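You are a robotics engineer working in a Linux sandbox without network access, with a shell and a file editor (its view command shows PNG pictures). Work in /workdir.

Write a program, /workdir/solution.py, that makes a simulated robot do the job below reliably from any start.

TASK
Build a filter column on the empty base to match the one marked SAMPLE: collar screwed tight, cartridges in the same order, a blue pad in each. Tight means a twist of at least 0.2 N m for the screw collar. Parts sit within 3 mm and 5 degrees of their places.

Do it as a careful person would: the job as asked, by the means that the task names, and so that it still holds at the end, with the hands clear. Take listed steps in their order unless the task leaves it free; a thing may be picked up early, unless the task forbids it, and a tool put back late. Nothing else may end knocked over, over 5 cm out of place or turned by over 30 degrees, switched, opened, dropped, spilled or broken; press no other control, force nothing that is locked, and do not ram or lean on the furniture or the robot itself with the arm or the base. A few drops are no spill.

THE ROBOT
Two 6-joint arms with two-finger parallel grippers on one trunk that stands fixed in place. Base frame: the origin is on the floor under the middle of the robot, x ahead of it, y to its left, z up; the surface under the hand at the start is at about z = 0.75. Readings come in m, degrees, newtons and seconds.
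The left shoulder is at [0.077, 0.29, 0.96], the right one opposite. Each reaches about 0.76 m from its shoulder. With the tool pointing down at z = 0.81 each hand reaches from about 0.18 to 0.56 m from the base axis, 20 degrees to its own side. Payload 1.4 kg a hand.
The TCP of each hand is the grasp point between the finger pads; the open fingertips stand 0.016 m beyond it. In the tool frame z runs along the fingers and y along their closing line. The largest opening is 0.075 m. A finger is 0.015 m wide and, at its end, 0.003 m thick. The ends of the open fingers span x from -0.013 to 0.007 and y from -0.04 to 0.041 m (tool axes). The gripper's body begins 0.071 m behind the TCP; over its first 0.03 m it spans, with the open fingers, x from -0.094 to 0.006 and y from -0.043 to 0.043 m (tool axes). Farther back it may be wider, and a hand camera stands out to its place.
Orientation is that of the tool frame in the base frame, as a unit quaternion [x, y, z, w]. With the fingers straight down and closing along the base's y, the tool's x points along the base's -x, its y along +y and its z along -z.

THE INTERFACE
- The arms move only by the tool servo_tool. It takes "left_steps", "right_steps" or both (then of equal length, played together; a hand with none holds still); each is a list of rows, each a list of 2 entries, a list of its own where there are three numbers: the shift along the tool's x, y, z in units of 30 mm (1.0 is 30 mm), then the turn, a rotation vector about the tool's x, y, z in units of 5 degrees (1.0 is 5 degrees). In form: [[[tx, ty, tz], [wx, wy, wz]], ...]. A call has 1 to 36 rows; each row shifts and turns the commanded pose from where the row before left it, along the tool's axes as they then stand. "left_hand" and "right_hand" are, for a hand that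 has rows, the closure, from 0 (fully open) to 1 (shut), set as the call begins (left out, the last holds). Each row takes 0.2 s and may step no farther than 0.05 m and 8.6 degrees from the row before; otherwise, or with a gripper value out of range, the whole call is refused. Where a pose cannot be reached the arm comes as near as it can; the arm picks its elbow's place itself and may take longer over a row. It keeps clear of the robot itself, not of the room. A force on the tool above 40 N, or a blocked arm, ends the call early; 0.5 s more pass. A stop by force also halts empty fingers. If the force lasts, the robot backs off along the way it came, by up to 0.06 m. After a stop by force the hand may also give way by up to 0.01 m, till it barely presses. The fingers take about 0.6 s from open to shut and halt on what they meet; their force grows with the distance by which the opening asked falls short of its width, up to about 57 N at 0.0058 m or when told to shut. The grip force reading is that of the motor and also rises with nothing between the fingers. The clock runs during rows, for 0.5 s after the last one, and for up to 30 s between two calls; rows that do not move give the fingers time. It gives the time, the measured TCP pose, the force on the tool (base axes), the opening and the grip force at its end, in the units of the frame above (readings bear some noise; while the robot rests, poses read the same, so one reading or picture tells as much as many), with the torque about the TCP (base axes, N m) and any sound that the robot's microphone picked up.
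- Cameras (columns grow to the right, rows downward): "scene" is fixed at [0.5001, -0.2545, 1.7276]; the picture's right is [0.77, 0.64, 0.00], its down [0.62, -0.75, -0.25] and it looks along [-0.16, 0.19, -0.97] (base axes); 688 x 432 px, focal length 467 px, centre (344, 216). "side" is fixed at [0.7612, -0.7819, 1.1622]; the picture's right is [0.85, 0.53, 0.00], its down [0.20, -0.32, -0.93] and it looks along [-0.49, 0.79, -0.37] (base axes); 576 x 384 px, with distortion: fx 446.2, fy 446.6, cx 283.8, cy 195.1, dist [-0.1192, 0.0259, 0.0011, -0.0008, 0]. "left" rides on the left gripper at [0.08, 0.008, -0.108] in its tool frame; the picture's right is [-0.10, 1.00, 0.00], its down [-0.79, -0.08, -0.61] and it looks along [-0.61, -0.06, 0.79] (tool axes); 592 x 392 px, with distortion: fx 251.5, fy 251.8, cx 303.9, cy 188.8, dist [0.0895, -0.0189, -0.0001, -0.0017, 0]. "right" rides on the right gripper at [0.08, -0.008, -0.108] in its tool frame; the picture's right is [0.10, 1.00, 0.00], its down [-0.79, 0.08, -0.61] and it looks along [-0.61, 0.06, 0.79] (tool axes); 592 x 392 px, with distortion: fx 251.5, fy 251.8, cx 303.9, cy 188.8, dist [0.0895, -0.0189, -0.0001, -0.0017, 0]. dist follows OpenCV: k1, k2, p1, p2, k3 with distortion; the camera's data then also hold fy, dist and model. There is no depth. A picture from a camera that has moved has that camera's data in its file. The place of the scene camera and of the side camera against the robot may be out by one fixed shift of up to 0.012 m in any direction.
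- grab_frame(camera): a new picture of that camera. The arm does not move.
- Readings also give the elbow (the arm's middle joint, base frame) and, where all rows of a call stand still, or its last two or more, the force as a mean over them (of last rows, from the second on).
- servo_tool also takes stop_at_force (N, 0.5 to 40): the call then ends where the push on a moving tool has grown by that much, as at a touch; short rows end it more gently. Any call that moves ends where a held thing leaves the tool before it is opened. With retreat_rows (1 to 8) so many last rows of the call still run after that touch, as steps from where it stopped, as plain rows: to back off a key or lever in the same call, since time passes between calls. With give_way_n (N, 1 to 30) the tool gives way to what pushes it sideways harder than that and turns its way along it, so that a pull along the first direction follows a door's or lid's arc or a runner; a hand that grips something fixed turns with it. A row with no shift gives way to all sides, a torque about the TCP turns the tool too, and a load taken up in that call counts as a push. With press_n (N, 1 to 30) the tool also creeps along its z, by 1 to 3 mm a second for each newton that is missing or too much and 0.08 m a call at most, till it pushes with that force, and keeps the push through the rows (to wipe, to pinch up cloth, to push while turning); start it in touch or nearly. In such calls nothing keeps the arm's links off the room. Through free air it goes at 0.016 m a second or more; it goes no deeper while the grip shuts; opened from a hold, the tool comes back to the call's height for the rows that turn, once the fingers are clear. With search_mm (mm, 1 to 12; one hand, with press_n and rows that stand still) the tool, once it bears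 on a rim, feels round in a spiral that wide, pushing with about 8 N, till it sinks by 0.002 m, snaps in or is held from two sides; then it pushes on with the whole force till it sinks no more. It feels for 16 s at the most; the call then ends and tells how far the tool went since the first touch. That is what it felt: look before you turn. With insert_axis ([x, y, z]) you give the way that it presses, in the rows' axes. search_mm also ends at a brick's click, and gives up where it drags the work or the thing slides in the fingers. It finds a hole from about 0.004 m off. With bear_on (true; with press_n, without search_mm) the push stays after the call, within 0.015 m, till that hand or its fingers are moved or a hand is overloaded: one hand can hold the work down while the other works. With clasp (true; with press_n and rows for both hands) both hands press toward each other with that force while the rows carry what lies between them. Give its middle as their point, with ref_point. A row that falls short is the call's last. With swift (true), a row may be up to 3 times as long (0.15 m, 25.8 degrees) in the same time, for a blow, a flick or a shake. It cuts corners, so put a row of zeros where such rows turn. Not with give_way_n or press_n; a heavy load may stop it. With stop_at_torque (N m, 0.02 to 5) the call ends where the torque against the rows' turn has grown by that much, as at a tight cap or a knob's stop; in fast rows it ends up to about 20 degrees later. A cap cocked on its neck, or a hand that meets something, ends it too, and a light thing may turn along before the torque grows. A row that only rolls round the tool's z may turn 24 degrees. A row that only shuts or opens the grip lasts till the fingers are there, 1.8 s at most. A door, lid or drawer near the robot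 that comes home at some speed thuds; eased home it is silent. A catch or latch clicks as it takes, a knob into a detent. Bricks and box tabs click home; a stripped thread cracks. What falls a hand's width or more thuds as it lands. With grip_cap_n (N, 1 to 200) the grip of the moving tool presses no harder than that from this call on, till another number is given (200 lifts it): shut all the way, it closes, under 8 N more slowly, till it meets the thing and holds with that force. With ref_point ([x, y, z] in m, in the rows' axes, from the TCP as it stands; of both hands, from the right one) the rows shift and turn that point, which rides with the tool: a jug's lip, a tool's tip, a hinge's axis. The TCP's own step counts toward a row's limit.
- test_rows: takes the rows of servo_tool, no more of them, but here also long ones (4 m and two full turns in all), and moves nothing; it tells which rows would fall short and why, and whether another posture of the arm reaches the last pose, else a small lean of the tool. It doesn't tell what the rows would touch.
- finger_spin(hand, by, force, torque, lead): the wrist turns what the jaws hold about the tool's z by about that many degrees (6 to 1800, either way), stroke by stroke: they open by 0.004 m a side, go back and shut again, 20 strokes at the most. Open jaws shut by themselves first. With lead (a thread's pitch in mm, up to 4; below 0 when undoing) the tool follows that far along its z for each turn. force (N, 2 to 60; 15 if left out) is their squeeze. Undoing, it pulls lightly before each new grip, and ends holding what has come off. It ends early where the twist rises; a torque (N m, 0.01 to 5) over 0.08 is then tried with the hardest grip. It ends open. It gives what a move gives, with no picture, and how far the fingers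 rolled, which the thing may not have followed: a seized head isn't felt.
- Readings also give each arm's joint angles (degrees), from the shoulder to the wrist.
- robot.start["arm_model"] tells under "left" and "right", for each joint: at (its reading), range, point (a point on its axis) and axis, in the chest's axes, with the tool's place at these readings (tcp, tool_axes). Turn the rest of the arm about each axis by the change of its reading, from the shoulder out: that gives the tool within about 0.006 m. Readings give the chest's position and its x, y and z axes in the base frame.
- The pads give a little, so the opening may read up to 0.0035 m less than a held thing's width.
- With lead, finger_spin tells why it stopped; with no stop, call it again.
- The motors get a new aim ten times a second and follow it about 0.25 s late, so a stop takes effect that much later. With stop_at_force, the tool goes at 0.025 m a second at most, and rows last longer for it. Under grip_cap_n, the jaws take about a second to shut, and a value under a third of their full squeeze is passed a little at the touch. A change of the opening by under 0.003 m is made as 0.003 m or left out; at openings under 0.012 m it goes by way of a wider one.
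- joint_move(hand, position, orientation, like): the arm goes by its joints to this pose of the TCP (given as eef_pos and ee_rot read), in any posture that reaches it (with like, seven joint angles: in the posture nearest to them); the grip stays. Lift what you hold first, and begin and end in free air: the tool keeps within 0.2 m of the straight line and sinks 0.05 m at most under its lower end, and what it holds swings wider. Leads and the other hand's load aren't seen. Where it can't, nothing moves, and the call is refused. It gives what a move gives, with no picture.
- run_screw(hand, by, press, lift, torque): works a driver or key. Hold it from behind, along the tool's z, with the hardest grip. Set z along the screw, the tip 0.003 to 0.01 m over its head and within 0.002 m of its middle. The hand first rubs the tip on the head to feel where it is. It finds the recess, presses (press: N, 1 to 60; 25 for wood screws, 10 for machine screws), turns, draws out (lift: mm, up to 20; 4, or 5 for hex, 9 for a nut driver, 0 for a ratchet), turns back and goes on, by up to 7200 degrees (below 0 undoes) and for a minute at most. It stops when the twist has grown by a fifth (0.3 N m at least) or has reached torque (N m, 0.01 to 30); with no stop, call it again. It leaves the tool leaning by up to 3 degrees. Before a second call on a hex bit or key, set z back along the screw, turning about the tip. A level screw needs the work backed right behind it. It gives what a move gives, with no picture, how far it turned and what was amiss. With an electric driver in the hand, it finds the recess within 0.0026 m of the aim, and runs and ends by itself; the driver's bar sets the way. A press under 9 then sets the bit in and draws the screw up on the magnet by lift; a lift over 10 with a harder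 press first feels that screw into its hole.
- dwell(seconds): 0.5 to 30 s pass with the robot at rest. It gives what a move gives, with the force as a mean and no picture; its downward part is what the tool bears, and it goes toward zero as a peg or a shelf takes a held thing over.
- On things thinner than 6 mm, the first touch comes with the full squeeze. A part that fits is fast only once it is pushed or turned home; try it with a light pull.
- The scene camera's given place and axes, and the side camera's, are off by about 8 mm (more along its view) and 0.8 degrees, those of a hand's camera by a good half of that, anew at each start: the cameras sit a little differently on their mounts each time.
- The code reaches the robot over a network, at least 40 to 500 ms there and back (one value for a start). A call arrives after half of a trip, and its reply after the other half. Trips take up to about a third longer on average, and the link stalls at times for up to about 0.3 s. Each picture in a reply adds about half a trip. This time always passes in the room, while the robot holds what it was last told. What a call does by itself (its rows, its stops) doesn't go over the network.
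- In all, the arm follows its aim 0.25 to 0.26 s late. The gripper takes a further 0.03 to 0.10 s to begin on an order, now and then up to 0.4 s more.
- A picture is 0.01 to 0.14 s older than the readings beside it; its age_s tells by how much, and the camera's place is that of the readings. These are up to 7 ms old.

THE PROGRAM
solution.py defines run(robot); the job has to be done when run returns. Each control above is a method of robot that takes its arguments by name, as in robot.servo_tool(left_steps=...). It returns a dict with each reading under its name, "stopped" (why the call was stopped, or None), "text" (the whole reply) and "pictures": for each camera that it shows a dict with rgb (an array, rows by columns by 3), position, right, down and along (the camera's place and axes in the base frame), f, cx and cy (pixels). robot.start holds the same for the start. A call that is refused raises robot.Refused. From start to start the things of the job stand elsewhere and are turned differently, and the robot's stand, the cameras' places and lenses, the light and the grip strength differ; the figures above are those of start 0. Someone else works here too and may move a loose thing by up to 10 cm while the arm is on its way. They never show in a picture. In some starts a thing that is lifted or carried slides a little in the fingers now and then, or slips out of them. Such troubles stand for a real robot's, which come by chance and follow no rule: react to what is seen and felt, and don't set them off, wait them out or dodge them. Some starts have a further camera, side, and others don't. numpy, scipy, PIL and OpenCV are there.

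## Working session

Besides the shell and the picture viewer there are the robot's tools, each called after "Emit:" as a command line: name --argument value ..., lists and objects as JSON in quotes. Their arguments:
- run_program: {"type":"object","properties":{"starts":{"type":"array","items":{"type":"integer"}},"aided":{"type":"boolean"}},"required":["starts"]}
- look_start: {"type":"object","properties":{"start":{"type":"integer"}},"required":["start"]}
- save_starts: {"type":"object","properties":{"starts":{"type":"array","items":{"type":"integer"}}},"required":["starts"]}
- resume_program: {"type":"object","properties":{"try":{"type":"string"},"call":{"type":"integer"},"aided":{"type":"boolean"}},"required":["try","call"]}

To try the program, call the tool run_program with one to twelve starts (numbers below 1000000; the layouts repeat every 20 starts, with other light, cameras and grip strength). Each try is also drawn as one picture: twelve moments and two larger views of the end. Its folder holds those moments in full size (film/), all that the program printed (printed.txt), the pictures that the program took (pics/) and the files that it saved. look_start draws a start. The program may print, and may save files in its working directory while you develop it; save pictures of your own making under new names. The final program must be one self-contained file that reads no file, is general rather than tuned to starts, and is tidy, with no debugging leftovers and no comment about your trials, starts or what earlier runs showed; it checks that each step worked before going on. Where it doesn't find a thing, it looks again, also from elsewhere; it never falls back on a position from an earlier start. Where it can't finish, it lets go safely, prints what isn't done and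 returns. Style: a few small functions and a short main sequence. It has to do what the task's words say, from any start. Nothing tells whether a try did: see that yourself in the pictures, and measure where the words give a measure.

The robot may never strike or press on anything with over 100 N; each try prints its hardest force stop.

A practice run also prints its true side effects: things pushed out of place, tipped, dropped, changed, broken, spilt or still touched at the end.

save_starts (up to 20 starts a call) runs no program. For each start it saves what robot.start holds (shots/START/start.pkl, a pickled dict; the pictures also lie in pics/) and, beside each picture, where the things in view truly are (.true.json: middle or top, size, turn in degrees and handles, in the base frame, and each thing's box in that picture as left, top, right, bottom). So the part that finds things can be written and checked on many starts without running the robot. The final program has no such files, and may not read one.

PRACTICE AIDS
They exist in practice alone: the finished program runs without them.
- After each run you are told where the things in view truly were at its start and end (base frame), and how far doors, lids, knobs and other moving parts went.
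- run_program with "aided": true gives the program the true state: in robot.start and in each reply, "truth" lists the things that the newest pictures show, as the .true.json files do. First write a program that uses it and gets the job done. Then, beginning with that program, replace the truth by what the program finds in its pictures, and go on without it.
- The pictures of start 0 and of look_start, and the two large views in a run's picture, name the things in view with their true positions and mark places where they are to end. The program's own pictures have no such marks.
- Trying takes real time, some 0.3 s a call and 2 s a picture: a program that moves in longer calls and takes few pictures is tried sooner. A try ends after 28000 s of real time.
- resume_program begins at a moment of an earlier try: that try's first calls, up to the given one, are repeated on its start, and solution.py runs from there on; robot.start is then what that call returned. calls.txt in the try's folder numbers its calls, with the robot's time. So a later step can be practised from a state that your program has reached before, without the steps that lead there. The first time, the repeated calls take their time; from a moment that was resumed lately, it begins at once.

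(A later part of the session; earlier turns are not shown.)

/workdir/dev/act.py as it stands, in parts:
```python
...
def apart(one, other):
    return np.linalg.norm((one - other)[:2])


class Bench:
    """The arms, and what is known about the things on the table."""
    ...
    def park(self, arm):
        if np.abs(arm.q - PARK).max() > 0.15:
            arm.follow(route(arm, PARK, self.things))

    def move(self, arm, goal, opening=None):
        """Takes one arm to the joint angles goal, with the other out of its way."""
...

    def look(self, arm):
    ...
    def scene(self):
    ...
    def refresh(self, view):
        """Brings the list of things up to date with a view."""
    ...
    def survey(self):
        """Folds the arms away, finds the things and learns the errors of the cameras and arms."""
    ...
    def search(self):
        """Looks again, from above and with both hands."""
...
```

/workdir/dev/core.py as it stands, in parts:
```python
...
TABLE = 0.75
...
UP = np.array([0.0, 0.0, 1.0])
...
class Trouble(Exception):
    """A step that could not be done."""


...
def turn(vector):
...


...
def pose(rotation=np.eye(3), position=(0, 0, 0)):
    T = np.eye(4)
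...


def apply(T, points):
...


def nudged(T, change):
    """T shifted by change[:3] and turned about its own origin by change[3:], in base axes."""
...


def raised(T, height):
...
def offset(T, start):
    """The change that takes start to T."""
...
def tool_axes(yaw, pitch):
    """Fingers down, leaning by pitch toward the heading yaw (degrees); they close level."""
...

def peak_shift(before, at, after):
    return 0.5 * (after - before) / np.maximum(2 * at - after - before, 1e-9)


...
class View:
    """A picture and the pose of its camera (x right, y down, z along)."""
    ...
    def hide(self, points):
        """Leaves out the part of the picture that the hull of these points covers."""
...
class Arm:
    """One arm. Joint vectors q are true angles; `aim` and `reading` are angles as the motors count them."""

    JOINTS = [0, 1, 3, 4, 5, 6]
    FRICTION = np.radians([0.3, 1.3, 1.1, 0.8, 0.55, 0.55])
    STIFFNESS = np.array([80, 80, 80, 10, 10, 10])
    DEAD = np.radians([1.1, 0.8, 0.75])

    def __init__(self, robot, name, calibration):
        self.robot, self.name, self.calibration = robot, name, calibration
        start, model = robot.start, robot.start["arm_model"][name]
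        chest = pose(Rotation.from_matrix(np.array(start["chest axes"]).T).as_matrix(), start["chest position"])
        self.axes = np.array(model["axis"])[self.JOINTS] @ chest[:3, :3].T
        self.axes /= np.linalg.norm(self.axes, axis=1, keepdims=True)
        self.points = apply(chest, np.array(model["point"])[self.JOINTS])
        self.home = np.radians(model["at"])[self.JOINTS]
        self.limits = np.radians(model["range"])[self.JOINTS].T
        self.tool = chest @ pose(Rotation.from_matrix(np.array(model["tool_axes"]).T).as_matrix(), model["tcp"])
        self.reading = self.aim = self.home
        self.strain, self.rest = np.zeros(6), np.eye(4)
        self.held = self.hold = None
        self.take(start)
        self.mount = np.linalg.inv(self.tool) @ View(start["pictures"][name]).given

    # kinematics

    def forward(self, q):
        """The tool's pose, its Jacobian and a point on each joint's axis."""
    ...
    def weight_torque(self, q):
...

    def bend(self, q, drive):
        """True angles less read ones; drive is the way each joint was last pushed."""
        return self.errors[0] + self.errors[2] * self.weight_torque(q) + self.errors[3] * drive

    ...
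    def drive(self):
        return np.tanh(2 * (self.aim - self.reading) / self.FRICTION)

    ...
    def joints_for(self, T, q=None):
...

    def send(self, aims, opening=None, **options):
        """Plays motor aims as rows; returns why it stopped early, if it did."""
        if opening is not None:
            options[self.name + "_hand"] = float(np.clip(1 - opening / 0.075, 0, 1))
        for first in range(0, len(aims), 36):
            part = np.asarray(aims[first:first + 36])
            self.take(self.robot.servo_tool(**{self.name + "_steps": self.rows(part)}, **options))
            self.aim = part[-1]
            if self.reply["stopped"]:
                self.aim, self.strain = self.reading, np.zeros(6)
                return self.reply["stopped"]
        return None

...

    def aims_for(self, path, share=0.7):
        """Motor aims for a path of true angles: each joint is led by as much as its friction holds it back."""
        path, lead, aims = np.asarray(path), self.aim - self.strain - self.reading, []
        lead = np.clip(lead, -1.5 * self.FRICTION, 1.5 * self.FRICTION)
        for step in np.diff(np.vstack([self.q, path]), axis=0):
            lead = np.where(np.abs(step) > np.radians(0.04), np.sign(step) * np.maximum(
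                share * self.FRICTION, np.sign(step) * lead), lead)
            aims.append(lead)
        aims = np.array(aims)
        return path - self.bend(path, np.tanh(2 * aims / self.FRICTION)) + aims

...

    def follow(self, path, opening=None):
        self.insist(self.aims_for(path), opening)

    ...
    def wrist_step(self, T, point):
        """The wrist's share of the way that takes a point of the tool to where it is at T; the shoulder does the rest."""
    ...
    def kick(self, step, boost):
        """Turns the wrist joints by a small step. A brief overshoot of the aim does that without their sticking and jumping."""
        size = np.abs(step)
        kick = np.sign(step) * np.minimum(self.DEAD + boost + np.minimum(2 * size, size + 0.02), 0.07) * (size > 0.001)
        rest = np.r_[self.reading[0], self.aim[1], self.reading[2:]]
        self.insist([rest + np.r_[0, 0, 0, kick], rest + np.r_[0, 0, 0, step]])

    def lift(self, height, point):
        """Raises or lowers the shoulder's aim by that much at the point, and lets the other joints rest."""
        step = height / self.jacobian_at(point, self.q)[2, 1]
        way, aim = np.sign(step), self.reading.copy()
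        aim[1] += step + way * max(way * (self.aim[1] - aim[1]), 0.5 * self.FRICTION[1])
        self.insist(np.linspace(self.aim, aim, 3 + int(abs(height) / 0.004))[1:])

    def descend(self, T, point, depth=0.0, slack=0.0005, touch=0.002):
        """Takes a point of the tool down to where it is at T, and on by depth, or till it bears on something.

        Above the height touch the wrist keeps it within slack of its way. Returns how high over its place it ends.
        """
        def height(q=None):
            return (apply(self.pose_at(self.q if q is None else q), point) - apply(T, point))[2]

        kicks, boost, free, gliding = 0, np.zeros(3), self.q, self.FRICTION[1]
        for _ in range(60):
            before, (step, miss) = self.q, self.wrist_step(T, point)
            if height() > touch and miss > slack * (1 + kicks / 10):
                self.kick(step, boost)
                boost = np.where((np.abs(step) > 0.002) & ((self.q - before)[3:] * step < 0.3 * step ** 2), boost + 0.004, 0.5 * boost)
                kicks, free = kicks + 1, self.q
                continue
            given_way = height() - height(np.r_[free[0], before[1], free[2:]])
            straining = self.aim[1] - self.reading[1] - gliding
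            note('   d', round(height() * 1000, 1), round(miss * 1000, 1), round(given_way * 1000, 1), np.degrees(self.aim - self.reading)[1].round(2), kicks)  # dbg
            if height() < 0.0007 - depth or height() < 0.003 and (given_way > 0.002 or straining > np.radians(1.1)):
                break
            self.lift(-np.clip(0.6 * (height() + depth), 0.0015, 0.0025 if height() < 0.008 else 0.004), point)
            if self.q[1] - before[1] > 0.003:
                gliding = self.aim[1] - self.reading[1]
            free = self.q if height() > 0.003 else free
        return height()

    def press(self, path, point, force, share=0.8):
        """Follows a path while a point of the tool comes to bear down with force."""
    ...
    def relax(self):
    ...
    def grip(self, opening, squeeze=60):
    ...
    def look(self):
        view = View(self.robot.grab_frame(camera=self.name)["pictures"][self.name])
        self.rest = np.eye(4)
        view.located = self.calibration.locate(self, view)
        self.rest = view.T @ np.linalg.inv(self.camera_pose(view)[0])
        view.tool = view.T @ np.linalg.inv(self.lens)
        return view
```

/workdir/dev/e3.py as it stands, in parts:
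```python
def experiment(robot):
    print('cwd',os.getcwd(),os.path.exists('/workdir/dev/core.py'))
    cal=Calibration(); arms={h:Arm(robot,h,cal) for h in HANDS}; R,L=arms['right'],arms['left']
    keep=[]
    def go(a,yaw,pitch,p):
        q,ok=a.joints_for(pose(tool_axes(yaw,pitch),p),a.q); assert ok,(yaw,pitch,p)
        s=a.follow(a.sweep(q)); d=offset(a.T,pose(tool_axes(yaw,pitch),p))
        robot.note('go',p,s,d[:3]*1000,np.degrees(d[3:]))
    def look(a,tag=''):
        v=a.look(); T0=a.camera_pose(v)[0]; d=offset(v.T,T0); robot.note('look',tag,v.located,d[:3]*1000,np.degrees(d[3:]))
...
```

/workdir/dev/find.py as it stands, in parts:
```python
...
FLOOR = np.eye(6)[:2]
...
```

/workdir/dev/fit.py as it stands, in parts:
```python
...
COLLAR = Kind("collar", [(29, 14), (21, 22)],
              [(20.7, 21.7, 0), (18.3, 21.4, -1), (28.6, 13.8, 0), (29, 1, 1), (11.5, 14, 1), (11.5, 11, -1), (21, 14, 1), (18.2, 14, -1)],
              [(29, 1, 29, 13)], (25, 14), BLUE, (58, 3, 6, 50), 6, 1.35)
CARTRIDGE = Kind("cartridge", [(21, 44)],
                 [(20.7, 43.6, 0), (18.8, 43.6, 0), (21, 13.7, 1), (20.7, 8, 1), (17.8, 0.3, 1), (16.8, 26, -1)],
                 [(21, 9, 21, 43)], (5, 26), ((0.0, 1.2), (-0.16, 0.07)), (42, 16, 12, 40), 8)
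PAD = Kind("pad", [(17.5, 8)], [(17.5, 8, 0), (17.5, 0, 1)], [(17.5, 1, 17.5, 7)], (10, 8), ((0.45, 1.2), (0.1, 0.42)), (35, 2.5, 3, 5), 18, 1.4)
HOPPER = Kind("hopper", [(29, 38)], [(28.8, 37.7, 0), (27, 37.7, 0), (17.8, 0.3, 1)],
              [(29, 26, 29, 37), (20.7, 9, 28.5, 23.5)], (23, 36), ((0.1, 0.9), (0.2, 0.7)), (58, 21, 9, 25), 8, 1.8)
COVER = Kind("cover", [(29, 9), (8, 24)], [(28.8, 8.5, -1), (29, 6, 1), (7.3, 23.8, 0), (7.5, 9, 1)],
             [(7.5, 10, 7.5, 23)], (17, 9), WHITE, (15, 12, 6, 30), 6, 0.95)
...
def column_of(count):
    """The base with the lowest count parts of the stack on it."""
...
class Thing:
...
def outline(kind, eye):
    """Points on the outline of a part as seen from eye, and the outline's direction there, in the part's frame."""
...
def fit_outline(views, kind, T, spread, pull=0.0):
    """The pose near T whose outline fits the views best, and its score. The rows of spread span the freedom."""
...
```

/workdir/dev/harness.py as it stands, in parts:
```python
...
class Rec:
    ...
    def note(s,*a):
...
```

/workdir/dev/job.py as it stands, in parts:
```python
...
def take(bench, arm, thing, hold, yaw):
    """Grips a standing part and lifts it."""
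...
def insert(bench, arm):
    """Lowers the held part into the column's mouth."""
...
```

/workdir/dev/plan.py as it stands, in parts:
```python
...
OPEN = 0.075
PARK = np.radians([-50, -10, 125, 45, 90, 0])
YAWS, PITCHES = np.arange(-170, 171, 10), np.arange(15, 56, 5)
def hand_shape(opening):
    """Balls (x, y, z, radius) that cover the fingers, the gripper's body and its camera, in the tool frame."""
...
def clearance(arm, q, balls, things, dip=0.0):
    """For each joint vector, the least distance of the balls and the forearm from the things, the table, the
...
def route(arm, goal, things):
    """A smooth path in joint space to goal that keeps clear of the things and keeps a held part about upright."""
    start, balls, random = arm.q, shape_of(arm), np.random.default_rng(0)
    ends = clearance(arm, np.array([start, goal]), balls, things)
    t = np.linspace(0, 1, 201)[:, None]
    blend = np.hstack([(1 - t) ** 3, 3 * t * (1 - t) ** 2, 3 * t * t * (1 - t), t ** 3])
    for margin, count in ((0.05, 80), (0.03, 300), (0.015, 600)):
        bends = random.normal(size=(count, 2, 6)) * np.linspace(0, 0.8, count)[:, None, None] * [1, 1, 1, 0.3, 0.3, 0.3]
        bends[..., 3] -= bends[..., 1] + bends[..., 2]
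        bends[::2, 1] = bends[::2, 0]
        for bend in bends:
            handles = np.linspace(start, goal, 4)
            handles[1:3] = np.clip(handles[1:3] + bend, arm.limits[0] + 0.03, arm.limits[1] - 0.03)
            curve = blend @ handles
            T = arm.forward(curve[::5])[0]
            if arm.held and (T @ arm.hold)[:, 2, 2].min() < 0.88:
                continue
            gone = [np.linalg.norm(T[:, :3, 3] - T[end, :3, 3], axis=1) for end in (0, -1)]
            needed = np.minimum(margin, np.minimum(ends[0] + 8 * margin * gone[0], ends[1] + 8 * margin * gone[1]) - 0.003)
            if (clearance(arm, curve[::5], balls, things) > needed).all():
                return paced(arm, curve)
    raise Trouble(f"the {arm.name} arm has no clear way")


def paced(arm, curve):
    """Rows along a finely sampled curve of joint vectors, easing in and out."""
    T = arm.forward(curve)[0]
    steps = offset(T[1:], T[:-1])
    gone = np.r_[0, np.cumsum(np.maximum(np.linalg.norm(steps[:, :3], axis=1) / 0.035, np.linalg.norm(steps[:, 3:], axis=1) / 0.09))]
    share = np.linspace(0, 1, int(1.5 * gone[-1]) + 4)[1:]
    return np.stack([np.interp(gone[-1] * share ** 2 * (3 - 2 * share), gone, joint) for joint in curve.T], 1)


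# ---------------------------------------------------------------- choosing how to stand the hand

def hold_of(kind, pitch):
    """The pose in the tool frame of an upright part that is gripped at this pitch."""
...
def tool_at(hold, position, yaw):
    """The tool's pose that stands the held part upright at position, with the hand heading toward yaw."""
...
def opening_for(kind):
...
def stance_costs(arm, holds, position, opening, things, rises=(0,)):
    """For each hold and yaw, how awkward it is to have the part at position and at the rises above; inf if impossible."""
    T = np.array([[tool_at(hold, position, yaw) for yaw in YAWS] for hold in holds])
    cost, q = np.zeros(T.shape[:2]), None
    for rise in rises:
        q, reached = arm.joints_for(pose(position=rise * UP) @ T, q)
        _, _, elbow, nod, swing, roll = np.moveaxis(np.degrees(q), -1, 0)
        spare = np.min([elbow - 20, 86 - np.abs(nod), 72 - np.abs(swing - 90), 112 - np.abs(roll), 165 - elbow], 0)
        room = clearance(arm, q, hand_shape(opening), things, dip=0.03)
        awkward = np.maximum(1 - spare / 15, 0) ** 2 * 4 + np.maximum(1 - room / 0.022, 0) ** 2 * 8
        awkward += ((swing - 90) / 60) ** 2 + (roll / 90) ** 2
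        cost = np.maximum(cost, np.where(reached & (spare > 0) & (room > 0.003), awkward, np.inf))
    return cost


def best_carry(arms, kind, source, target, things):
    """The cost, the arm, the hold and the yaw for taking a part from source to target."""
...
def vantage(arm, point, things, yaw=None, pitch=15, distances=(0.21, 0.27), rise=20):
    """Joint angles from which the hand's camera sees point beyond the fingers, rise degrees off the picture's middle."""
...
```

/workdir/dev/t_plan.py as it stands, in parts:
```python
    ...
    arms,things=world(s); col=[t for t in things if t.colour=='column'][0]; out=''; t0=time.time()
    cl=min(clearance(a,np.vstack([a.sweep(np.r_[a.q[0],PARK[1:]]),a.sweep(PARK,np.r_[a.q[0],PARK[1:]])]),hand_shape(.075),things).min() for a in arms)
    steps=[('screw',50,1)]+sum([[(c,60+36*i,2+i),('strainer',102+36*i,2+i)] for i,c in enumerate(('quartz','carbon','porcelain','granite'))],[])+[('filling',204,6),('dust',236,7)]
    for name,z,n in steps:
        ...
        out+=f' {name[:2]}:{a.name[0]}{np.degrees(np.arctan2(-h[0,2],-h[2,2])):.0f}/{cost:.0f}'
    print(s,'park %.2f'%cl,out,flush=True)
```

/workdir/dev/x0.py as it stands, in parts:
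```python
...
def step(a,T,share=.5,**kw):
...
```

```bash
cd /workdir/dev && cp core.py old/core_017.py && cp job.py old/job_017.py && cp plan.py old/plan_017.py && cp fit.py old/fit_017.py && python3 - <<'E'
import re
def sub(path, pairs):
    s=open(path).read()
    for a,b in pairs:
        assert s.count(a)==1,(path,a,s.count(a))
        s=s.replace(a,b)
    open(path,'w').write(s)
sub('core.py',[
('''def peak_shift(''','''def eased(count):
    """Shares of a way, in count steps that begin and end gently."""
    share = np.arange(1, count + 1) / count
    return share ** 2 * (3 - 2 * share)


def peak_shift('''),
('''    FRICTION = np.radians([0.3, 1.3, 1.1, 0.8, 0.55, 0.55])
''',''),
('''        self.held = self.hold = None
        self.take(start)
        self.mount = np.linalg.inv(self.tool) @ View(start["pictures"][name]).given
''','''        self.held = self.hold = None
        self.middle = 0.0
        self.take(start)
        self.mount = np.linalg.inv(self.tool) @ View(start["pictures"][name]).given
        self.mounts = [self.mount]
'''),
('''    def bend(self, q, drive):''','''    def friction(self, q):
        """How far each joint's aim has to lead it before it moves."""
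        return np.radians([0.35, 0.55, 1.25, 1.05, 0.72, 0.72] + np.abs(self.weight_torque(q)) * [0, 0.095, 0, 0, 0, 0])

    def bend(self, q, drive):'''),
('''(self.aim - self.reading) / self.FRICTION)''','''(self.aim - self.reading) / self.friction(self.reading))'''),
('''        for first in range(0, len(aims), 36):
            part = np.asarray(aims[first:first + 36])
''','''        ends = np.vstack([self.aim, aims])
        counts = np.ceil(self.strides(ends) / 1.25 + 1e-9).astype(int)
        aims = np.vstack([np.linspace(a, b, count + 1)[1:] for a, b, count in zip(ends, ends[1:], counts)])
        for first in range(0, len(aims), 36):
            part = aims[first:first + 36]
'''),
('''    def send(self, aims''','''    def strides(self, path):
        """The steps of a path in units of a brisk row."""
        T = self.forward(path)[0]
        steps = offset(T[1:], T[:-1])
        return np.max([np.linalg.norm(steps[:, :3], axis=1) / 0.035, np.linalg.norm(steps[:, 3:], axis=1) / 0.1,
                       np.abs(np.diff(path, axis=0)).max(1) / 0.1], 0)

    def send(self, aims'''),
])
s=open('core.py').read()
a=s.index('    def aims_for('); b=s.index('    def follow(')
s=s[:a]+'''    def sync(self):
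        """Sets the robot's aim to where the arm is. Rows alone let it drift from the aim that is kept here."""
        T, like = self.forward(self.reading)[0], np.insert(np.degrees(self.reading), 2, 0)
        aim, turned = self.reading, Rotation.from_matrix(T[:3, :3]).as_quat()
        try:
            self.take(self.robot.joint_move(hand=self.name, position=T[:3, 3].tolist(), orientation=turned.tolist(), like=like.tolist()))
        except self.robot.Refused:
            note('  sync refused')  # dbg
            return
        note('  sync', np.degrees(self.reading - aim), self.reply['stopped']) if np.abs(self.reading - aim).max() > 0.005 else 0  # dbg
        self.aim, self.strain = aim, np.zeros(6)

    def aims_for(self, path, share=0.9):
        """Motor aims for a path of true angles: each joint is led by as much as its friction holds it back."""
        path, anchor, leads = np.asarray(path), self.q, []
        friction = self.friction(path)
        lead = np.clip(self.aim - self.strain - self.reading, -0.7 * friction[0], 0.7 * friction[0])
        for q, band in zip(path, friction):
            moved = np.abs(q - anchor) > np.radians(0.04)
            lead, anchor = np.where(moved, np.sign(q - anchor) * share * band, lead), np.where(moved, q, anchor)
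            leads.append(lead)
        return path - self.bend(path, np.tanh(2 * np.array(leads) / friction)) + leads

    def paced(self, curve):
        """Rows along a finely sampled curve of joint vectors."""
        gone = np.r_[0, np.cumsum(self.strides(curve))]
        return np.stack([np.interp(gone[-1] * eased(int(1.5 * gone[-1]) + 3), gone, joint) for joint in curve.T], 1)

    def sweep(self, goal):
        """A path that is straight in joint space."""
        return self.paced(np.linspace(self.q, goal, 20))

    def through(self, poses):
        """The path that takes the tool through these poses."""
        path, reached = self.joints_for(np.array(poses), self.q)
        if not reached.all():
            raise Trouble(f"the {self.name} arm cannot reach there")
        return path

    def line(self, T, step=0.006):
        """A path that takes the tool straight to T."""
        here = self.T
        change = offset(T, here)
        count = int(max(np.linalg.norm(change[:3]) / step, np.linalg.norm(change[3:]) / (4 * step))) + 3
        return self.through([nudged(here, change * share) for share in eased(count)])

'''+s[b:]
open('core.py','w').write(s)
sub('core.py',[
('''        rest = np.r_[self.reading[0], self.aim[1], self.reading[2:]]
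''','''        rest, band = self.reading.copy(), 0.7 * self.friction(self.reading)[1]
        rest[1] += np.clip(self.aim[1] - rest[1], -band, band)
'''),
('''0.5 * self.FRICTION[1])''','''0.75 * self.friction(aim)[1])'''),
('''        kicks, boost, free, gliding = 0, np.zeros(3), self.q, self.FRICTION[1]
''','''        if height() < 0.005 and self.wrist_step(T, point)[1] > 2 * slack:
            self.lift(0.008 - height(), point)
        kicks, boost, free, gliding = 0, np.zeros(3), self.q, self.friction(self.reading)[1]
'''),
('''            if height() < 0.0007 - depth or height() < 0.003 and (given_way > 0.002 or straining > np.radians(1.1)):''',
'''            bearing = max(given_way / 0.002, straining / np.radians(1.1))
            if height() < 0.0007 - depth or bearing > (1 if -0.002 < height() < 0.003 else 1.8):'''),
('''        self.rest = np.eye(4)
        view.located''','''        self.mounts.append(np.linalg.inv(self.forward(self.reading)[0]) @ view.given)
        self.mount = nudged(self.mount, np.median(offset(np.array(self.mounts), self.mount), 0))
        self.rest = np.eye(4)
        view.located'''),
])
s=open('plan.py').read()
a=s.index('def paced('); b=s.index('# ---------------------------------------------------------------- choosing')
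s=s[:a]+s[b:]
s=s.replace('return paced(arm, curve)','return arm.paced(curve)')
s=s.replace("spare = np.min([elbow - 20,","spare = np.min([0.55 * (elbow - 28),")
open('plan.py','w').write(s)
sub('fit.py',[('(35, 2.5, 3, 5)','(35, 3.5, 3, 4)')])
sub('t_plan.py',[("    cl=min(clearance(a,np.vstack([a.sweep(np.r_[a.q[0],PARK[1:]]),a.sweep(PARK,np.r_[a.q[0],PARK[1:]])]),hand_shape(.075),things).min() for a in arms)\n",""),("'park %.2f'%cl,","")])
E
time python3 t_plan.py
```

```text
0  sc:r20/0 qu:r25/1 st:r25/1 ca:r25/1 st:r30/1 po:r30/1 st:r30/1 gr:r35/1 st:r40/2 fi:r40/1 du:r40/1
1  sc:r30/1 qu:r30/1 st:r35/1 ca:r35/1 st:r35/1 po:r40/1 st:r45/2 gr:r40/1 st:l45/3 fi:r45/2 du:r50/2
2  sc:r15/0 qu:r20/0 st:r20/0 ca:r20/0 st:r25/1 po:r25/1 st:r30/1 gr:r30/1 st:r15/inf fi:r35/1 du:r35/1
3  sc:r20/0 qu:r25/1 st:r25/1 ca:r25/1 st:r30/1 po:r30/1 st:r40/2 gr:r35/1 st:r40/2 fi:r40/1 du:r40/1
4  sc:r20/0 qu:r25/1 st:r25/1 ca:r25/1 st:l45/3 po:r30/1 st:l45/3 gr:r35/1 st:l50/5 fi:r40/1 du:r40/1
5  sc:r15/0 qu:r20/1 st:r20/0 ca:r20/0 st:r30/1 po:r25/1 st:l35/2 gr:r30/1 st:l40/5 fi:r35/1 du:r40/1
6  sc:r25/1 qu:r30/1 st:r30/1 ca:r30/1 st:r35/1 po:r35/1 st:l45/3 gr:r40/1 st:l50/5 fi:r45/2 du:r45/2
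7  sc:r15/0 qu:r15/0 st:r20/0 ca:r20/0 st:r20/0 po:r25/1 st:r35/1 gr:r30/1 st:r50/7 fi:r40/2 du:r35/1
8  sc:r25/1 qu:r25/1 st:r25/1 ca:r30/1 st:r30/1 po:r30/1 st:r35/1 gr:r35/1 st:r40/1 fi:r40/1 du:r45/2
9  sc:r15/0 qu:r15/0 st:r15/0 ca:r15/0 st:r15/0 po:r20/0 st:r30/1 gr:r25/1 st:r40/2 fi:r35/1 du:r30/1
10  sc:r20/0 qu:r25/1 st:r25/1 ca:r25/1 st:r30/1 po:r30/1 st:l35/2 gr:r35/1 st:l45/3 fi:r45/2 du:r40/1
11  sc:r20/0 qu:r20/0 st:r20/0 ca:r25/1 st:r25/1 po:r25/1 st:r40/2 gr:r30/1 st:r15/inf fi:r35/1 du:r40/1
12  sc:r30/1 qu:r30/1 st:r35/1 ca:r35/1 st:r45/2 po:r40/1 st:r50/6 gr:r40/2 st:r15/inf fi:r45/2 du:r50/2
13  sc:r15/0 qu:r15/0 st:r20/0 ca:r20/0 st:r25/1 po:r25/1 st:r45/2 gr:r30/1 st:r15/inf fi:r35/1 du:r35/1
14  sc:r45/2 qu:r45/2 st:r45/2 ca:r50/2 st:l40/2 po:l40/2 st:l45/3 gr:r55/4 st:l45/3 fi:l50/3 du:l50/4
15  sc:r35/1 qu:r40/1 st:r40/1 ca:r40/1 st:r40/2 po:r45/2 st:r45/2 gr:r50/3 st:r50/4 fi:r55/3 du:r55/8
16  sc:r15/0 qu:r15/0 st:r15/0 ca:r15/0 st:r20/0 po:r15/0 st:r35/1 gr:r20/0 st:r35/3 fi:r25/1 du:r30/1
17  sc:r30/1 qu:r30/1 st:r35/1 ca:r35/1 st:r35/1 po:r40/1 st:r40/1 gr:r40/1 st:r50/4 fi:r50/3 du:r50/2
18  sc:r15/0 qu:r15/0 st:r30/1 ca:r20/0 st:r35/1 po:r25/1 st:r45/2 gr:r30/1 st:l50/5 fi:r35/1 du:r35/1
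19  sc:r15/0 qu:r15/0 st:r15/0 ca:r20/0 st:r20/0 po:r20/0 st:r35/1 gr:r25/1 st:r45/4 fi:r30/1 du:r35/1
real	1m34.117s
user	1m33.173s
sys	0m0.862s
```

```bash
cd /workdir/dev && cat > job.py <<'E'
from act import *

# ---------------------------------------------------------------- taking and setting down

SPACE = np.eye(6)[:3]
FINGERTIP = np.array([0.007, 0.0, 0.016])


def squared(hold):
    """A hold with the part's axis square to the closing line, as the fingers make it."""
    return pose(tool_axes(0, np.degrees(np.arctan2(-hold[0, 2], -hold[2, 2]))).T, hold[:3, 3])


def in_fingers(arm):
    kind = arm.held.kind
    return -(0.012 if kind is PAD else 0.005) < arm.gap - kind.width < 0.004


def look_at_hold(bench, arm):
    """A view in which the held part has been found anew and is left out."""
    view, kind = bench.look(arm), arm.held.kind
    if not in_fingers(arm):
        raise Trouble(f"the {kind.name} is not in the fingers")
    squash = np.diag([1, min(1, arm.gap / kind.width) if kind is PAD else 1, 1, 1])
    T, (x, y, z) = view.tool @ arm.hold @ squash, view.tool[:3, :3].T
    ray = apply(T, kind.height / 2 * UP) - view.T[:3, 3]
    across = np.cross(y, ray) / np.linalg.norm(ray)
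    none = np.zeros(3)
    steady, score = fit_outline([view], kind, T, [np.r_[0.001 * y, none], np.r_[0.001 * across, none]], 0.01)
    slid, better = fit_outline([view], kind, steady, [np.r_[0.0005 * y, none], np.r_[0.003 * x, none], np.r_[0.003 * z, none], np.r_[none, 0.08 * y]], 0.02)
    inv = np.linalg.inv(view.tool)  # dbg
    note('  hold', kind.name, '%.1f' % (arm.gap * 1000), arm.hold[:3, 3] * 1000, 'steady %.2f' % score, ((inv @ steady)[:3, 3] - arm.hold[:3, 3]) * 1000, 'slid %.2f' % better, ((inv @ slid)[:3, 3] - arm.hold[:3, 3]) * 1000, np.degrees(np.cross(steady[:3, 2], slid[:3, 2]) @ y).round(1))  # dbg
    T = slid if better > 1.2 * score + 0.05 else steady
    arm.hold = squared(np.linalg.inv(view.tool) @ T)
    arm.middle = arm.hold[1, 3]
    view.hide(apply(T, outline(kind, apply(np.linalg.inv(T), view.T[:3, 3]))[0]))
    return view


def confirm(bench, arm, thing, yaw):
    """Has a close look at a loose thing; True if it is what and where it was taken to be."""
    kind, planned = thing.kind, thing.position.copy()
    bench.move(arm, vantage(arm, planned + kind.height * UP, bench.things, yaw - 30, 20), OPEN)
    arm.sync()
    view = bench.look(arm)
    bench.refresh(view)
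    fits = [(fit_outline([view], other, thing.T, FLOOR * 0.006), other) for other in ([COLLAR, HOPPER] if kind in (COLLAR, HOPPER) else [kind])]
    (T, score), seen = max(fits, key=lambda fit: fit[0][1])
    note(' confirm', kind.name, thing.colour, thing in bench.loose, [float(round(f[0][1], 2)) for f in fits], (T[:3, 3] - planned) * 1000)  # dbg
    if not view.located or score < 0.85 * seen.least:
        thing.doubts += 1
        return False
    thing.kind, thing.T = seen, T
    return thing in bench.loose and seen is kind and apart(T[:3, 3], planned) < 0.012


def take(bench, arm, thing, hold, yaw):
    """Grips a standing part and lifts it."""
    kind, hold = thing.kind, nudged(hold, [0, arm.middle, 0, 0, 0, 0])
    over = tool_at(hold, thing.position + (kind.height - kind.tips + 0.016) * UP, yaw)
    bench.move(arm, arm.joints_for(over)[0], opening_for(kind))
    view = bench.look(arm)
    T, score = fit_outline([view], kind, thing.T, FLOOR * 0.003)
    note(' over', '%.2f' % score, (T[:3, 3] - thing.position) * 1000, offset(arm.T, over)[:3] * 1000)  # dbg
    if score < 0.7 * kind.least or not view.located:
        raise Trouble(f"the {kind.name} is not where it was")
    thing.T, goal = T, tool_at(hold, T[:3, 3], yaw)
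    arm.follow(arm.line(raised(goal, 0.012)))
    if arm.descend(goal, hold[:3, 3], slack=0.001) > 0.004:
        raise Trouble(f"the fingers do not get down beside the {kind.name}")
    note(' at', (apply(arm.T, hold[:3, 3]) - thing.position) * 1000, np.degrees(offset(arm.T, goal)[3:]))  # dbg
    arm.grip(0, kind.squeeze)
    view = bench.look(arm)
    T, score = fit_outline([view], kind, thing.T, FLOOR * 0.002) if kind is not PAD else (thing.T, 0)
    note(' gripped', '%.2f' % score, (T[:3, 3] - thing.position) * 1000, arm.reply[arm.name + '_finger_force'])  # dbg
    arm.held, arm.hold = thing, squared(np.linalg.inv(view.tool) @ T)
    arm.hold[1, 3] = arm.middle if kind is PAD else arm.hold[1, 3]
    bench.loose = [other for other in bench.loose if other is not thing]
    arm.follow(arm.line(raised(arm.T, 0.05)))
    look_at_hold(bench, arm)


def let_go(arm):
    """Opens the fingers and rises from between them. Fingertips that a cartridge's mouth holds together rise first."""
    kind = arm.held.kind
    arm.relax()
    for _ in range(4):
        arm.grip(opening_for(kind))
        if arm.gap > opening_for(kind) - 0.004:
            arm.held = None
            arm.follow(arm.line(raised(arm.T, 0.045)))
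            return
        note('  blocked', arm.gap)  # dbg
        arm.grip(0, kind.squeeze)
        arm.lift(0.002, FINGERTIP)
    raise Trouble("the fingers do not open")


def headings(bench, arm, position):
    """How awkward each yaw is for standing the held part at position."""
    around_it = [thing for thing in bench.things if apart(thing.position, position) > 0.001]
    return stance_costs(arm, [arm.hold], position, opening_for(arm.held.kind), around_it, (0, 0.04))[0]


def free_place(bench, arm, target):
    """A clear place on the table for the held part, from which it is easily taken on to target."""
    kind = arm.held.kind
    places = [np.array([x, y, TABLE]) for x in np.arange(0.34, 0.6, 0.03) for y in np.arange(-0.4, 0.3, 0.03)]
    room = [min(apart(place, thing.position) - thing.kind.radius for thing in bench.things) - kind.radius for place in places]
    ranked = sorted(zip(room, places), key=lambda entry: apart(entry[1], [0.42, target[1], 0]) - 4 * min(entry[0], 0.06))
    costs = [(headings(bench, arm, place).min() + min(best_carry(bench.arms, kind, place, target, bench.things)[0], 50), place)
             for _, place in ranked[:16]]
    cost, place = min(costs, key=lambda entry: entry[0])
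    if np.isinf(cost):
        raise Trouble(f"there is no place to put the {kind.name} down")
    return place


def set_down(bench, arm):
    thing, place = arm.held, free_place(bench, arm, mouth(bench))
    yaw = YAWS[headings(bench, arm, place).argmin()]
    note(' set down', place, yaw)  # dbg
    bench.move(arm, arm.joints_for(tool_at(arm.hold, place + 0.04 * UP, yaw))[0])
    look_at_hold(bench, arm)
    goal = tool_at(arm.hold, place, yaw)
    arm.follow(arm.line(raised(goal, 0.012)))
    arm.descend(goal, arm.hold[:3, 3], 0.001, slack=0.003)
    thing.T = pose(position=np.r_[apply(arm.T, arm.hold[:3, 3])[:2], TABLE])
    bench.loose.append(thing)
    let_go(arm)


def fetch(bench, kind, colour):
    """Brings a part of this kind and colour into a hand that can set it on the column, and returns that arm."""
    relayed, searches = [], 0
    for _ in range(14):
        target = mouth(bench) - kind.sink * (kind is not PAD) * UP
        likely = [thing for thing in bench.loose if thing.kind is kind and thing.doubts < 2]
        likely = [thing for thing in likely if thing.colour == colour] or [thing for thing in likely if thing.colour is None]
        plans = [(best_carry(bench.arms, kind, thing.position, target, bench.things), thing) for thing in likely]
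        if not plans:
            searches += 1
            if searches > 2:
                break
            bench.search()
            continue
        (cost, arm, hold, yaw), thing = min(plans, key=lambda plan: min(plan[0][0], 99) + 100 * plan[1].doubts)
        relay = cost > (50 if thing in relayed else 6)
        if relay:
            _, arm, hold, yaw = best_carry(bench.arms, kind, thing.position, thing.position, bench.things)
        note('fetch', kind.name, colour, thing.position, arm.name, 'cost %.1f' % cost, 'yaw', yaw, 'pitch', np.degrees(np.arctan2(-hold[0, 2], -hold[2, 2])).round(), relay, arm.reply['t'])  # dbg
        if not confirm(bench, arm, thing, yaw) or thing.colour != colour:
            thing.doubts += thing.colour is None and colour is not None
            continue
        take(bench, arm, thing, hold, yaw)
        if not relay:
            return arm
        set_down(bench, arm)
        relayed.append(thing)
    raise Failure(f"no {kind.name} was found within reach")


# ---------------------------------------------------------------- building

SHIFTS = [(0, 0), (0, 0), (0.0015, 0), (-0.0015, 0), (0, 0.0015), (0, -0.0015), (0.003, 0), (-0.003, 0)]


def find_top(bench, view, spread):
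    """Finds the top part of the column anew in a view; False if it is not there."""
    top = bench.top()
    T, score = fit_outline([view], top.kind, top.T, FLOOR * spread, 0.01)
    note('  top', top.kind.name, '%.2f' % score, (T[:3, 3] - top.position) * 1000)  # dbg
    if score < 0.7 * top.kind.least or not view.located:
        return False
    bench.column.T[:2, 3] = T[:2, 3]
    return True


def mouth(bench):
    return bench.column.position + bench.column.kind.height * UP


def hover(bench, arm):
    """Brings the held part over the column's mouth, following the column if it has been moved. Returns the yaw."""
    for _ in range(4):
        costs = headings(bench, arm, mouth(bench))
        if np.isinf(costs.min()):
            raise Trouble(f"the {arm.name} arm cannot reach the column")
        yaw = YAWS[costs.argmin()]
        bench.move(arm, arm.joints_for(tool_at(arm.hold, mouth(bench) + 0.035 * UP, yaw))[0])
        view = look_at_hold(bench, arm)
        if find_top(bench, view, 0.004):
            return yaw
        bench.refresh(view)
        bench.park(arm)
        bench.refresh(bench.scene())
    raise Trouble("the column cannot be made out")


def wiggle(arm, goal):
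    """Pushes the held part down lightly and strains it round in a widening spiral, so that it slides onto its seat."""
    point, angles = arm.hold[:3, 3], np.linspace(0, 5 * np.pi, 26)
    spiral = np.linspace(0.003, 0.012, len(angles))[:, None] * np.c_[np.cos(angles), np.sin(angles)]
    arm.press(arm.through([nudged(goal, np.r_[shift, 0, 0, 0, 0]) for shift in [(0, 0)] * 3 + list(spiral) + [(0, 0)] * 2]), point, 4)
    arm.press([arm.q] * 3, point, 0)


def insert(bench, arm):
    """Lowers the held part into the column's mouth. A pad enters only so far that the fingertips stay outside."""
    kind, yaw = arm.held.kind, hover(bench, arm)
    for shift in SHIFTS:
        over = tool_at(arm.hold, mouth(bench) + 0.014 * UP, yaw)
        arm.follow(arm.line(over, 0.005))
        note('  line', offset(arm.T, over)[:3] * 1000)  # dbg
        if not find_top(bench, look_at_hold(bench, arm), 0.0015):
            raise Trouble("the column is not where it was")
        depth = apply(np.linalg.inv(arm.hold), FINGERTIP)[2] - 0.0015 if kind is PAD else kind.sink
        goal = tool_at(arm.hold, mouth(bench) + turn(np.radians([0, 0, yaw])) @ np.r_[shift, 0], yaw)
        if arm.descend(goal, arm.hold[:3, 3], depth + 0.001 * (kind is not PAD)) > -0.003 and kind is COLLAR:
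            note('  wiggle', (apply(arm.T, arm.hold[:3, 3]) - mouth(bench)) * 1000)  # dbg
            wiggle(arm, goal)
        miss = apply(arm.T, arm.hold[:3, 3]) - mouth(bench)
        note(' insert', shift, miss * 1000, 'depth %.1f' % (depth * 1000), np.degrees((arm.T @ arm.hold)[:2, 2]), arm.reply[arm.name + '_contact_force'])  # dbg
        if miss[2] < (0.001 if kind is PAD else 0.0028) - depth and np.hypot(*miss[:2]) < (0.0025 if kind is PAD else 0.005):
            return
    raise Trouble(f"the {kind.name} does not go in")


def sits(bench, view, kind, sink):
    """Whether the view shows a part of this kind upright and that deep in the column's mouth."""
    seat = pose(position=mouth(bench) - sink * UP)
    T, score = fit_outline([view], kind, seat, np.diag([0.002, 0.002, 0.003, 0.03, 0.03, 0])[:5], 0.02)
    plumb = fit_outline([view], kind, seat, FLOOR * 0.002)[1]
    note(' sits', kind.name, '%.2f' % score, '%.2f' % plumb, offset(T, seat)[:3] * 1000, np.degrees(T[:2, 2]))  # dbg
    return view.located and plumb > max(0.8 * kind.least, 0.8 * score)


def check_seat(bench, arm, kind, sink):
    if sits(bench, bench.look(arm), kind, sink):
        return
    for yaw in (-30, 30):
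        top = Thing(kind, mouth(bench))
        bench.move(arm, vantage(arm, mouth(bench), bench.things + [top], yaw, 25, (0.15, 0.19)))
        if sits(bench, bench.look(arm), kind, sink):
            return
    raise Failure(f"the {kind.name} does not sit in its place")


def add(bench, kind, colour=None):
    arm = fetch(bench, kind, colour)
    insert(bench, arm)
    let_go(arm)
    check_seat(bench, arm, kind, kind.sink)
    if kind is not PAD:
        bench.level += 1
        bench.column.kind = column_of(bench.level)


def turning_range(costs):
    """The yaws, from high to low, through which the hand can turn in one stroke."""
    easy, low = costs < costs.min() + 4, costs.argmin()
    high = low
    for _ in range(10):
        up, down = (costs[i] if 0 <= i < len(YAWS) and easy[i] else np.inf for i in (high + 1, low - 1))
        high, low = high + (up < down), low - (down <= up and np.isfinite(down))
    return YAWS[low:high + 1][::-1]


def best_turning(bench):
    """The arm, the hold and the yaws for turning the collar in long strokes."""
    others, choices = [thing for thing in bench.things if thing is not bench.column], []
    holds = [hold_of(COLLAR, pitch) for pitch in PITCHES]
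    for arm in bench.arms:
        for pitch, hold, costs in zip(PITCHES, holds, stance_costs(arm, holds, bench.top().position, OPEN, others, (0, 0.015))):
            if np.isfinite(costs.min()):
                yaws = turning_range(costs)
                choices.append((costs.min() + (pitch / 30) ** 2 + 20 / len(yaws), arm, nudged(hold, [0, arm.middle, 0, 0, 0, 0]), yaws))
    if not choices:
        raise Trouble("no hand can turn the collar")
    return min(choices, key=lambda choice: choice[0])[1:]


def stroke(arm, hold, position, yaws, force, torques):
    """Turns the gripped collar through the yaws while pressing it down. True as soon as it resists enough."""
    point, twist = hold[:3, 3], 0
    arm.press([arm.q] * 4, point, force)
    for start, end in zip(yaws, yaws[1:]):
        position = np.r_[position[:2], min(position[2], apply(arm.T, point)[2])]
        arm.press(arm.through([tool_at(hold, position, yaw) for yaw in np.linspace(start, end, 4)[1:]]), point, force)
        torques.append(arm.reply[arm.name + "_torque"][2])
        before, twist = twist, torques[-1] - np.median(torques)
        note('   turn', end, '%.2f %.2f' % (torques[-1], twist), (apply(arm.T, point) - np.r_[position[:2], TABLE]) * 1000, arm.reply[arm.name + '_contact_force'])  # dbg
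        if twist > 0.28 or min(before, twist) > 0.21:
            return True
    return False


def tighten(bench):
    """Screws the collar down, stroke by stroke, till it is tight on its seat."""
    arm, hold, yaws = best_turning(bench)
    seat, torques = bench.top().position[2], [0.12] * 3
    note('tighten', arm.name, yaws, np.degrees(np.arctan2(-hold[0, 2], -hold[2, 2])).round(), arm.reply['t'])  # dbg
    collar = raised(bench.top().T, 0.003)
    bench.move(arm, arm.joints_for(tool_at(hold, collar[:3, 3] + 0.04 * UP, yaws[0]))[0], OPEN)
    for count in range(int(1000 / max(np.ptp(yaws), 30)) + 1):
        arm.sync()
        collar, score = fit_outline([bench.look(arm)], COLLAR, collar, SPACE * 0.002)
        note('  stroke', '%.2f' % score, (collar[:3, 3] - bench.column.position) * 1000)  # dbg
        if score < 0.7 * COLLAR.least:
            raise Trouble("the collar is not where it was")
        bench.column.T[:2, 3], goal = collar[:2, 3], tool_at(hold, collar[:3, 3], yaws[0])
        if not count:
            arm.follow(arm.line(raised(goal, 0.012)))
        arm.descend(goal, hold[:3, 3], slack=0.001)
        arm.grip(0, COLLAR.squeeze)
        tight = stroke(arm, hold, collar[:3, 3], yaws, 4 if collar[2, 3] > seat + 0.003 and count < 3 else 18, torques)
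        arm.press([arm.q] * 4, hold[:3, 3], 0)
        arm.grip(OPEN)
        if tight:
            arm.follow(arm.line(raised(arm.T, 0.045)))
            return check_seat(bench, arm, COLLAR, COLLAR.height)
        back = yaws[-1] + np.ptp(yaws) * eased(2 * len(yaws))
        lifts = np.minimum(np.arange(1, len(back) + 1), 4) * 0.002
        arm.follow(arm.through([tool_at(hold, collar[:3, 3] + lift * UP, yaw) for yaw, lift in zip(back, lifts)]))
    raise Failure("the collar does not get tight")


# ---------------------------------------------------------------- the job

def recover(bench):
    """Frees the hands after a mishap and looks at the table anew."""
    for arm in bench.arms:
        arm.relax()
        if not (arm.held and in_fingers(arm)):
            arm.held = None
            arm.grip(max(arm.gap + 0.012, 0.04))
        if np.abs(arm.q - PARK).max() > 0.15:
            arm.follow(arm.line(raised(arm.T, 0.04)))
        arm.sync()
        if arm.held:
            set_down(bench, arm)
    bench.search()


def persist(bench, step, *arguments):
    """Does a step, and starts over with it after a mishap."""
    for attempt in range(5):
        try:
            if attempt:
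                recover(bench)
            return step(bench, *arguments)
        except Trouble as trouble:
            note('TROUBLE', trouble)  # dbg
            print(f"Trying again: {trouble}.")
    raise Failure("too many mishaps")


def experiment(robot):
    bench = Bench(robot)
    bench.survey()
    order = persist(bench, read_sample)
    persist(bench, add, COLLAR)
    persist(bench, tighten)
    for colour in order:
        persist(bench, add, CARTRIDGE, colour)
        persist(bench, add, PAD)
    persist(bench, add, HOPPER)
    persist(bench, add, COVER)
    for arm in bench.arms:
        bench.park(arm)
    note('done', arm.reply['t'])  # dbg
E
python3 - <<'E'
s=open('/workdir/dev/core.py').read()
s=s.replace('''    """A step that could not be done."""
''','''    """A step that went wrong and may be tried again."""


class Failure(Exception):
    """A step that cannot be done."""
''')
open('/workdir/dev/core.py','w').write(s)
E
./mk.sh core.py fit.py find.py plan.py act.py harness.py job.py && python3 -m pyflakes ../solution.py 2>&1 | head; grep -n "FRICTION\|paced(\|sweep(" ../solution.py
```

```text
python3.13: No module named pyflakes
468:    def paced(self, curve):
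473:    def sweep(self, goal):
475:        return self.paced(np.linspace(self.q, goal, 20))
895:                return arm.paced(curve)
1058:            arm.follow(arm.sweep(np.r_[arm.q[0], PARK[1:]]), OPEN)
1059:            arm.follow(arm.sweep(PARK))
```

Emit:
run_program --starts '[40,42,54]'

```text
start 40: the program ran to its end; ended at 618 s after 344 calls; force stops 0; side effects: none; picture: runs/022_start40/film.png
truly, at the start (base frame, m): column base middle [0.541, -0.086, 0.778], turned 68.0 degrees; quartz cartridge middle [0.351, -0.353, 0.772], turned 175.0 degrees; strainer pad middle [0.42, -0.079, 0.754], turned -40.0 degrees; carbon cartridge middle [0.406, -0.158, 0.772], turned -71.0 degrees; strainer pad middle [0.397, 0.012, 0.754], turned -170.0 degrees; porcelain cartridge middle [0.5, -0.211, 0.772], turned 151.0 degrees; strainer pad middle [0.362, 0.249, 0.754], turned -1.0 degrees; granite cartridge middle [0.38, -0.257, 0.772], turned 110.0 degrees; strainer pad middle [0.391, 0.125, 0.754], turned 50.0 degrees; filling hopper middle [0.316, 0.109, 0.769], turned -104.0 degrees; dust cover middle [0.437, -0.379, 0.762], turned 11.0 degrees; screw collar middle [0.322, -0.116, 0.761], turned -96.0 degrees; sample column middle [0.482, 0.254, 0.88], turned -116.0 degrees; porcelain sand sachet middle [0.625, -0.34, 0.758]
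truly, at the end (base frame, m): column base middle [0.542, -0.086, 0.778], turned 67.0 degrees; quartz cartridge middle [0.542, -0.086, 0.832], turned -155.0 degrees; strainer pad middle [0.42, -0.079, 0.754], turned -40.0 degrees; carbon cartridge middle [0.406, -0.158, 0.772], turned -71.0 degrees; strainer pad middle [0.542, -0.085, 0.84], turned 169.0 degrees; porcelain cartridge middle [0.5, -0.211, 0.772], turned 151.0 degrees; strainer pad middle [0.362, 0.249, 0.754], turned -1.0 degrees; granite cartridge middle [0.38, -0.257, 0.772], turned 110.0 degrees; strainer pad middle [0.391, 0.125, 0.754], turned 50.0 degrees; filling hopper middle [0.316, 0.109, 0.769], turned -104.0 degrees; dust cover middle [0.437, -0.379, 0.762], turned 11.0 degrees; screw collar middle [0.542, -0.086, 0.807], turned 67.0 degrees; sample column middle [0.482, 0.254, 0.88], turned -116.0 degrees; notebook middle [0.68, 0.28, 0.756], turned -86.0 degrees
truly, parts that move: lamp button slides from 0 (shut) to 3 (open) mm: -0 at the start, -0 to -0 on the way, -0 at the end
FAILED Failure('no cartridge was found within reach')

start 42: the program ran to its end; ended at 1175 s after 729 calls; force stops 0; side effects: none; picture: runs/022_start42/film.png
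truly, at the start (base frame, m): column base middle [0.535, -0.132, 0.778], turned 178.0 degrees; quartz cartridge middle [0.377, -0.446, 0.772], turned -68.0 degrees; strainer pad middle [0.369, -0.091, 0.754], turned 136.0 degrees; carbon cartridge middle [0.405, -0.323, 0.772], turned 177.0 degrees; strainer pad middle [0.457, 0.248, 0.754], turned -83.0 degrees; porcelain cartridge middle [0.434, -0.219, 0.772], turned 120.0 degrees; strainer pad middle [0.344, 0.108, 0.754], turned -118.0 degrees; granite cartridge middle [0.458, -0.412, 0.772], turned 170.0 degrees; strainer pad middle [0.349, 0.181, 0.754], turned 101.0 degrees; filling hopper middle [0.406, 0.017, 0.769], turned 76.0 degrees; dust cover middle [0.346, -0.177, 0.762], turned -87.0 degrees; screw collar middle [0.325, -0.005, 0.761], turned -1.0 degrees; sample column middle [0.489, 0.148, 0.88], turned -91.0 degrees; porcelain sand sachet middle [0.625, -0.39, 0.758]; notebook middle [0.68, 0.23, 0.756], turned -86.0 degrees; small bag middle [0.7, -0.267, 0.753], turned -94.0 degrees
truly, at the end (base frame, m): column base middle [0.534, -0.133, 0.778], turned 176.0 degrees; quartz cartridge middle [0.534, -0.133, 0.832], turned -28.0 degrees; strainer pad middle [0.535, -0.132, 0.876], turned 114.0 degrees; carbon cartridge middle [0.535, -0.133, 0.868], turned -163.0 degrees; strainer pad middle [0.534, -0.133, 0.948], turned -103.0 degrees; porcelain cartridge middle [0.536, -0.132, 0.904], turned 129.0 degrees; strainer pad middle [0.534, -0.134, 0.84], turned -158.0 degrees; granite cartridge middle [0.535, -0.133, 0.94], turned -149.0 degrees; strainer pad middle [0.535, -0.133, 0.912], turned 60.0 degrees; filling hopper middle [0.536, -0.133, 0.973], turned 55.0 degrees; dust cover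 middle [0.536, -0.133, 0.997], turned -107.0 degrees; screw collar middle [0.534, -0.133, 0.807], turned 161.0 degrees; sample column middle [0.489, 0.148, 0.88], turned -91.0 degrees; porcelain sand sachet middle [0.625, -0.39, 0.758]; jar lid middle [0.665, -0.468, 0.805], turned -90.0 degrees
truly, parts that move: lamp button slides from 0 (shut) to 3 (open) mm: -0 at the start, -0 to -0 on the way, -0 at the end; lamp head turns from 0 (shut) to 45 (open) degrees: -0 at the start, -0 to -0 on the way, -0 at the end

start 54: the program ran to its end; ended at 3987 s after 2764 calls; force stops 0; side effects: col hopper is still touched; picture: runs/022_start54/film.png
truly, at the start (base frame, m): column base middle [0.587, 0.05, 0.778], turned 71.0 degrees; quartz cartridge middle [0.414, -0.195, 0.772], turned 172.0 degrees; strainer pad middle [0.466, 0.144, 0.754], turned 51.0 degrees; carbon cartridge middle [0.424, -0.086, 0.772], turned 143.0 degrees; strainer pad middle [0.411, 0.296, 0.754], turned 88.0 degrees; porcelain cartridge middle [0.522, -0.112, 0.772], turned 94.0 degrees; strainer pad middle [0.387, 0.085, 0.754], turned -126.0 degrees; granite cartridge middle [0.496, -0.292, 0.772], turned 13.0 degrees; strainer pad middle [0.416, 0.222, 0.754], turned -69.0 degrees; filling hopper middle [0.572, 0.183, 0.769], turned 159.0 degrees; dust cover middle [0.527, -0.182, 0.762], turned 86.0 degrees; screw collar middle [0.448, 0.012, 0.761], turned -7.0 degrees; sample column middle [0.543, 0.302, 0.88], turned -92.0 degrees; porcelain sand sachet middle [0.675, -0.24, 0.758]
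truly, at the end (base frame, m): column base middle [0.601, 0.058, 0.778], turned 56.0 degrees; quartz cartridge middle [0.602, 0.057, 0.832], turned -174.0 degrees; strainer pad middle [0.602, 0.057, 0.876], turned 63.0 degrees; carbon cartridge middle [0.602, 0.057, 0.868], turned 149.0 degrees; strainer pad middle [0.601, 0.057, 0.84], turned 67.0 degrees; porcelain cartridge middle [0.602, 0.057, 0.904], turned 126.0 degrees; strainer pad middle [0.603, 0.057, 0.948], turned -133.0 degrees; granite cartridge middle [0.603, 0.056, 0.94], turned 58.0 degrees; strainer pad middle [0.602, 0.057, 0.912], turned -68.0 degrees; filling hopper middle [0.603, 0.059, 1.011], turned 117.0 degrees; dust cover middle [0.527, -0.182, 0.762], turned 86.0 degrees; screw collar middle [0.601, 0.058, 0.807], turned 151.0 degrees; sample column middle [0.543, 0.302, 0.88], turned -92.0 degrees; lamp button middle [0.795, 0.185, 0.776], slid to -0.0 (shut 0.0, open 0.003); desk lamp middle [0.826, 0.117, 1.045], turned -107.0 degrees; one-pin jumper connector middle [0.791, -0.048, 0.751], turned 103.0 degrees
truly, parts that move: lamp button slides from 0 (shut) to 3 (open) mm: -0 at the start, -0 to -0 on the way, -0 at the end; lamp head turns from 0 (shut) to 45 (open) degrees: -0 at the start, -0 to -0 on the way, -0 at the end
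Trying again: the left arm cannot reach there.
Trying again: the left arm was stopped: stopped in row 3 (left hand): the arm was blocked; the commanded pose is now the measured one.
Trying again: the right arm has no clear way.
Trying again: the cartridge does not go in.
Trying again: the cartridge does not go in.
Trying again: the column is not where it was.
Trying again: the left arm has no clear way.
Trying again: the left arm has no clear way.
Trying again: the left arm has no clear way.
Trying again: the left arm has no clear way.
Trying again: the left arm has no clear way.
FAILED Failure('too many mishaps')
```

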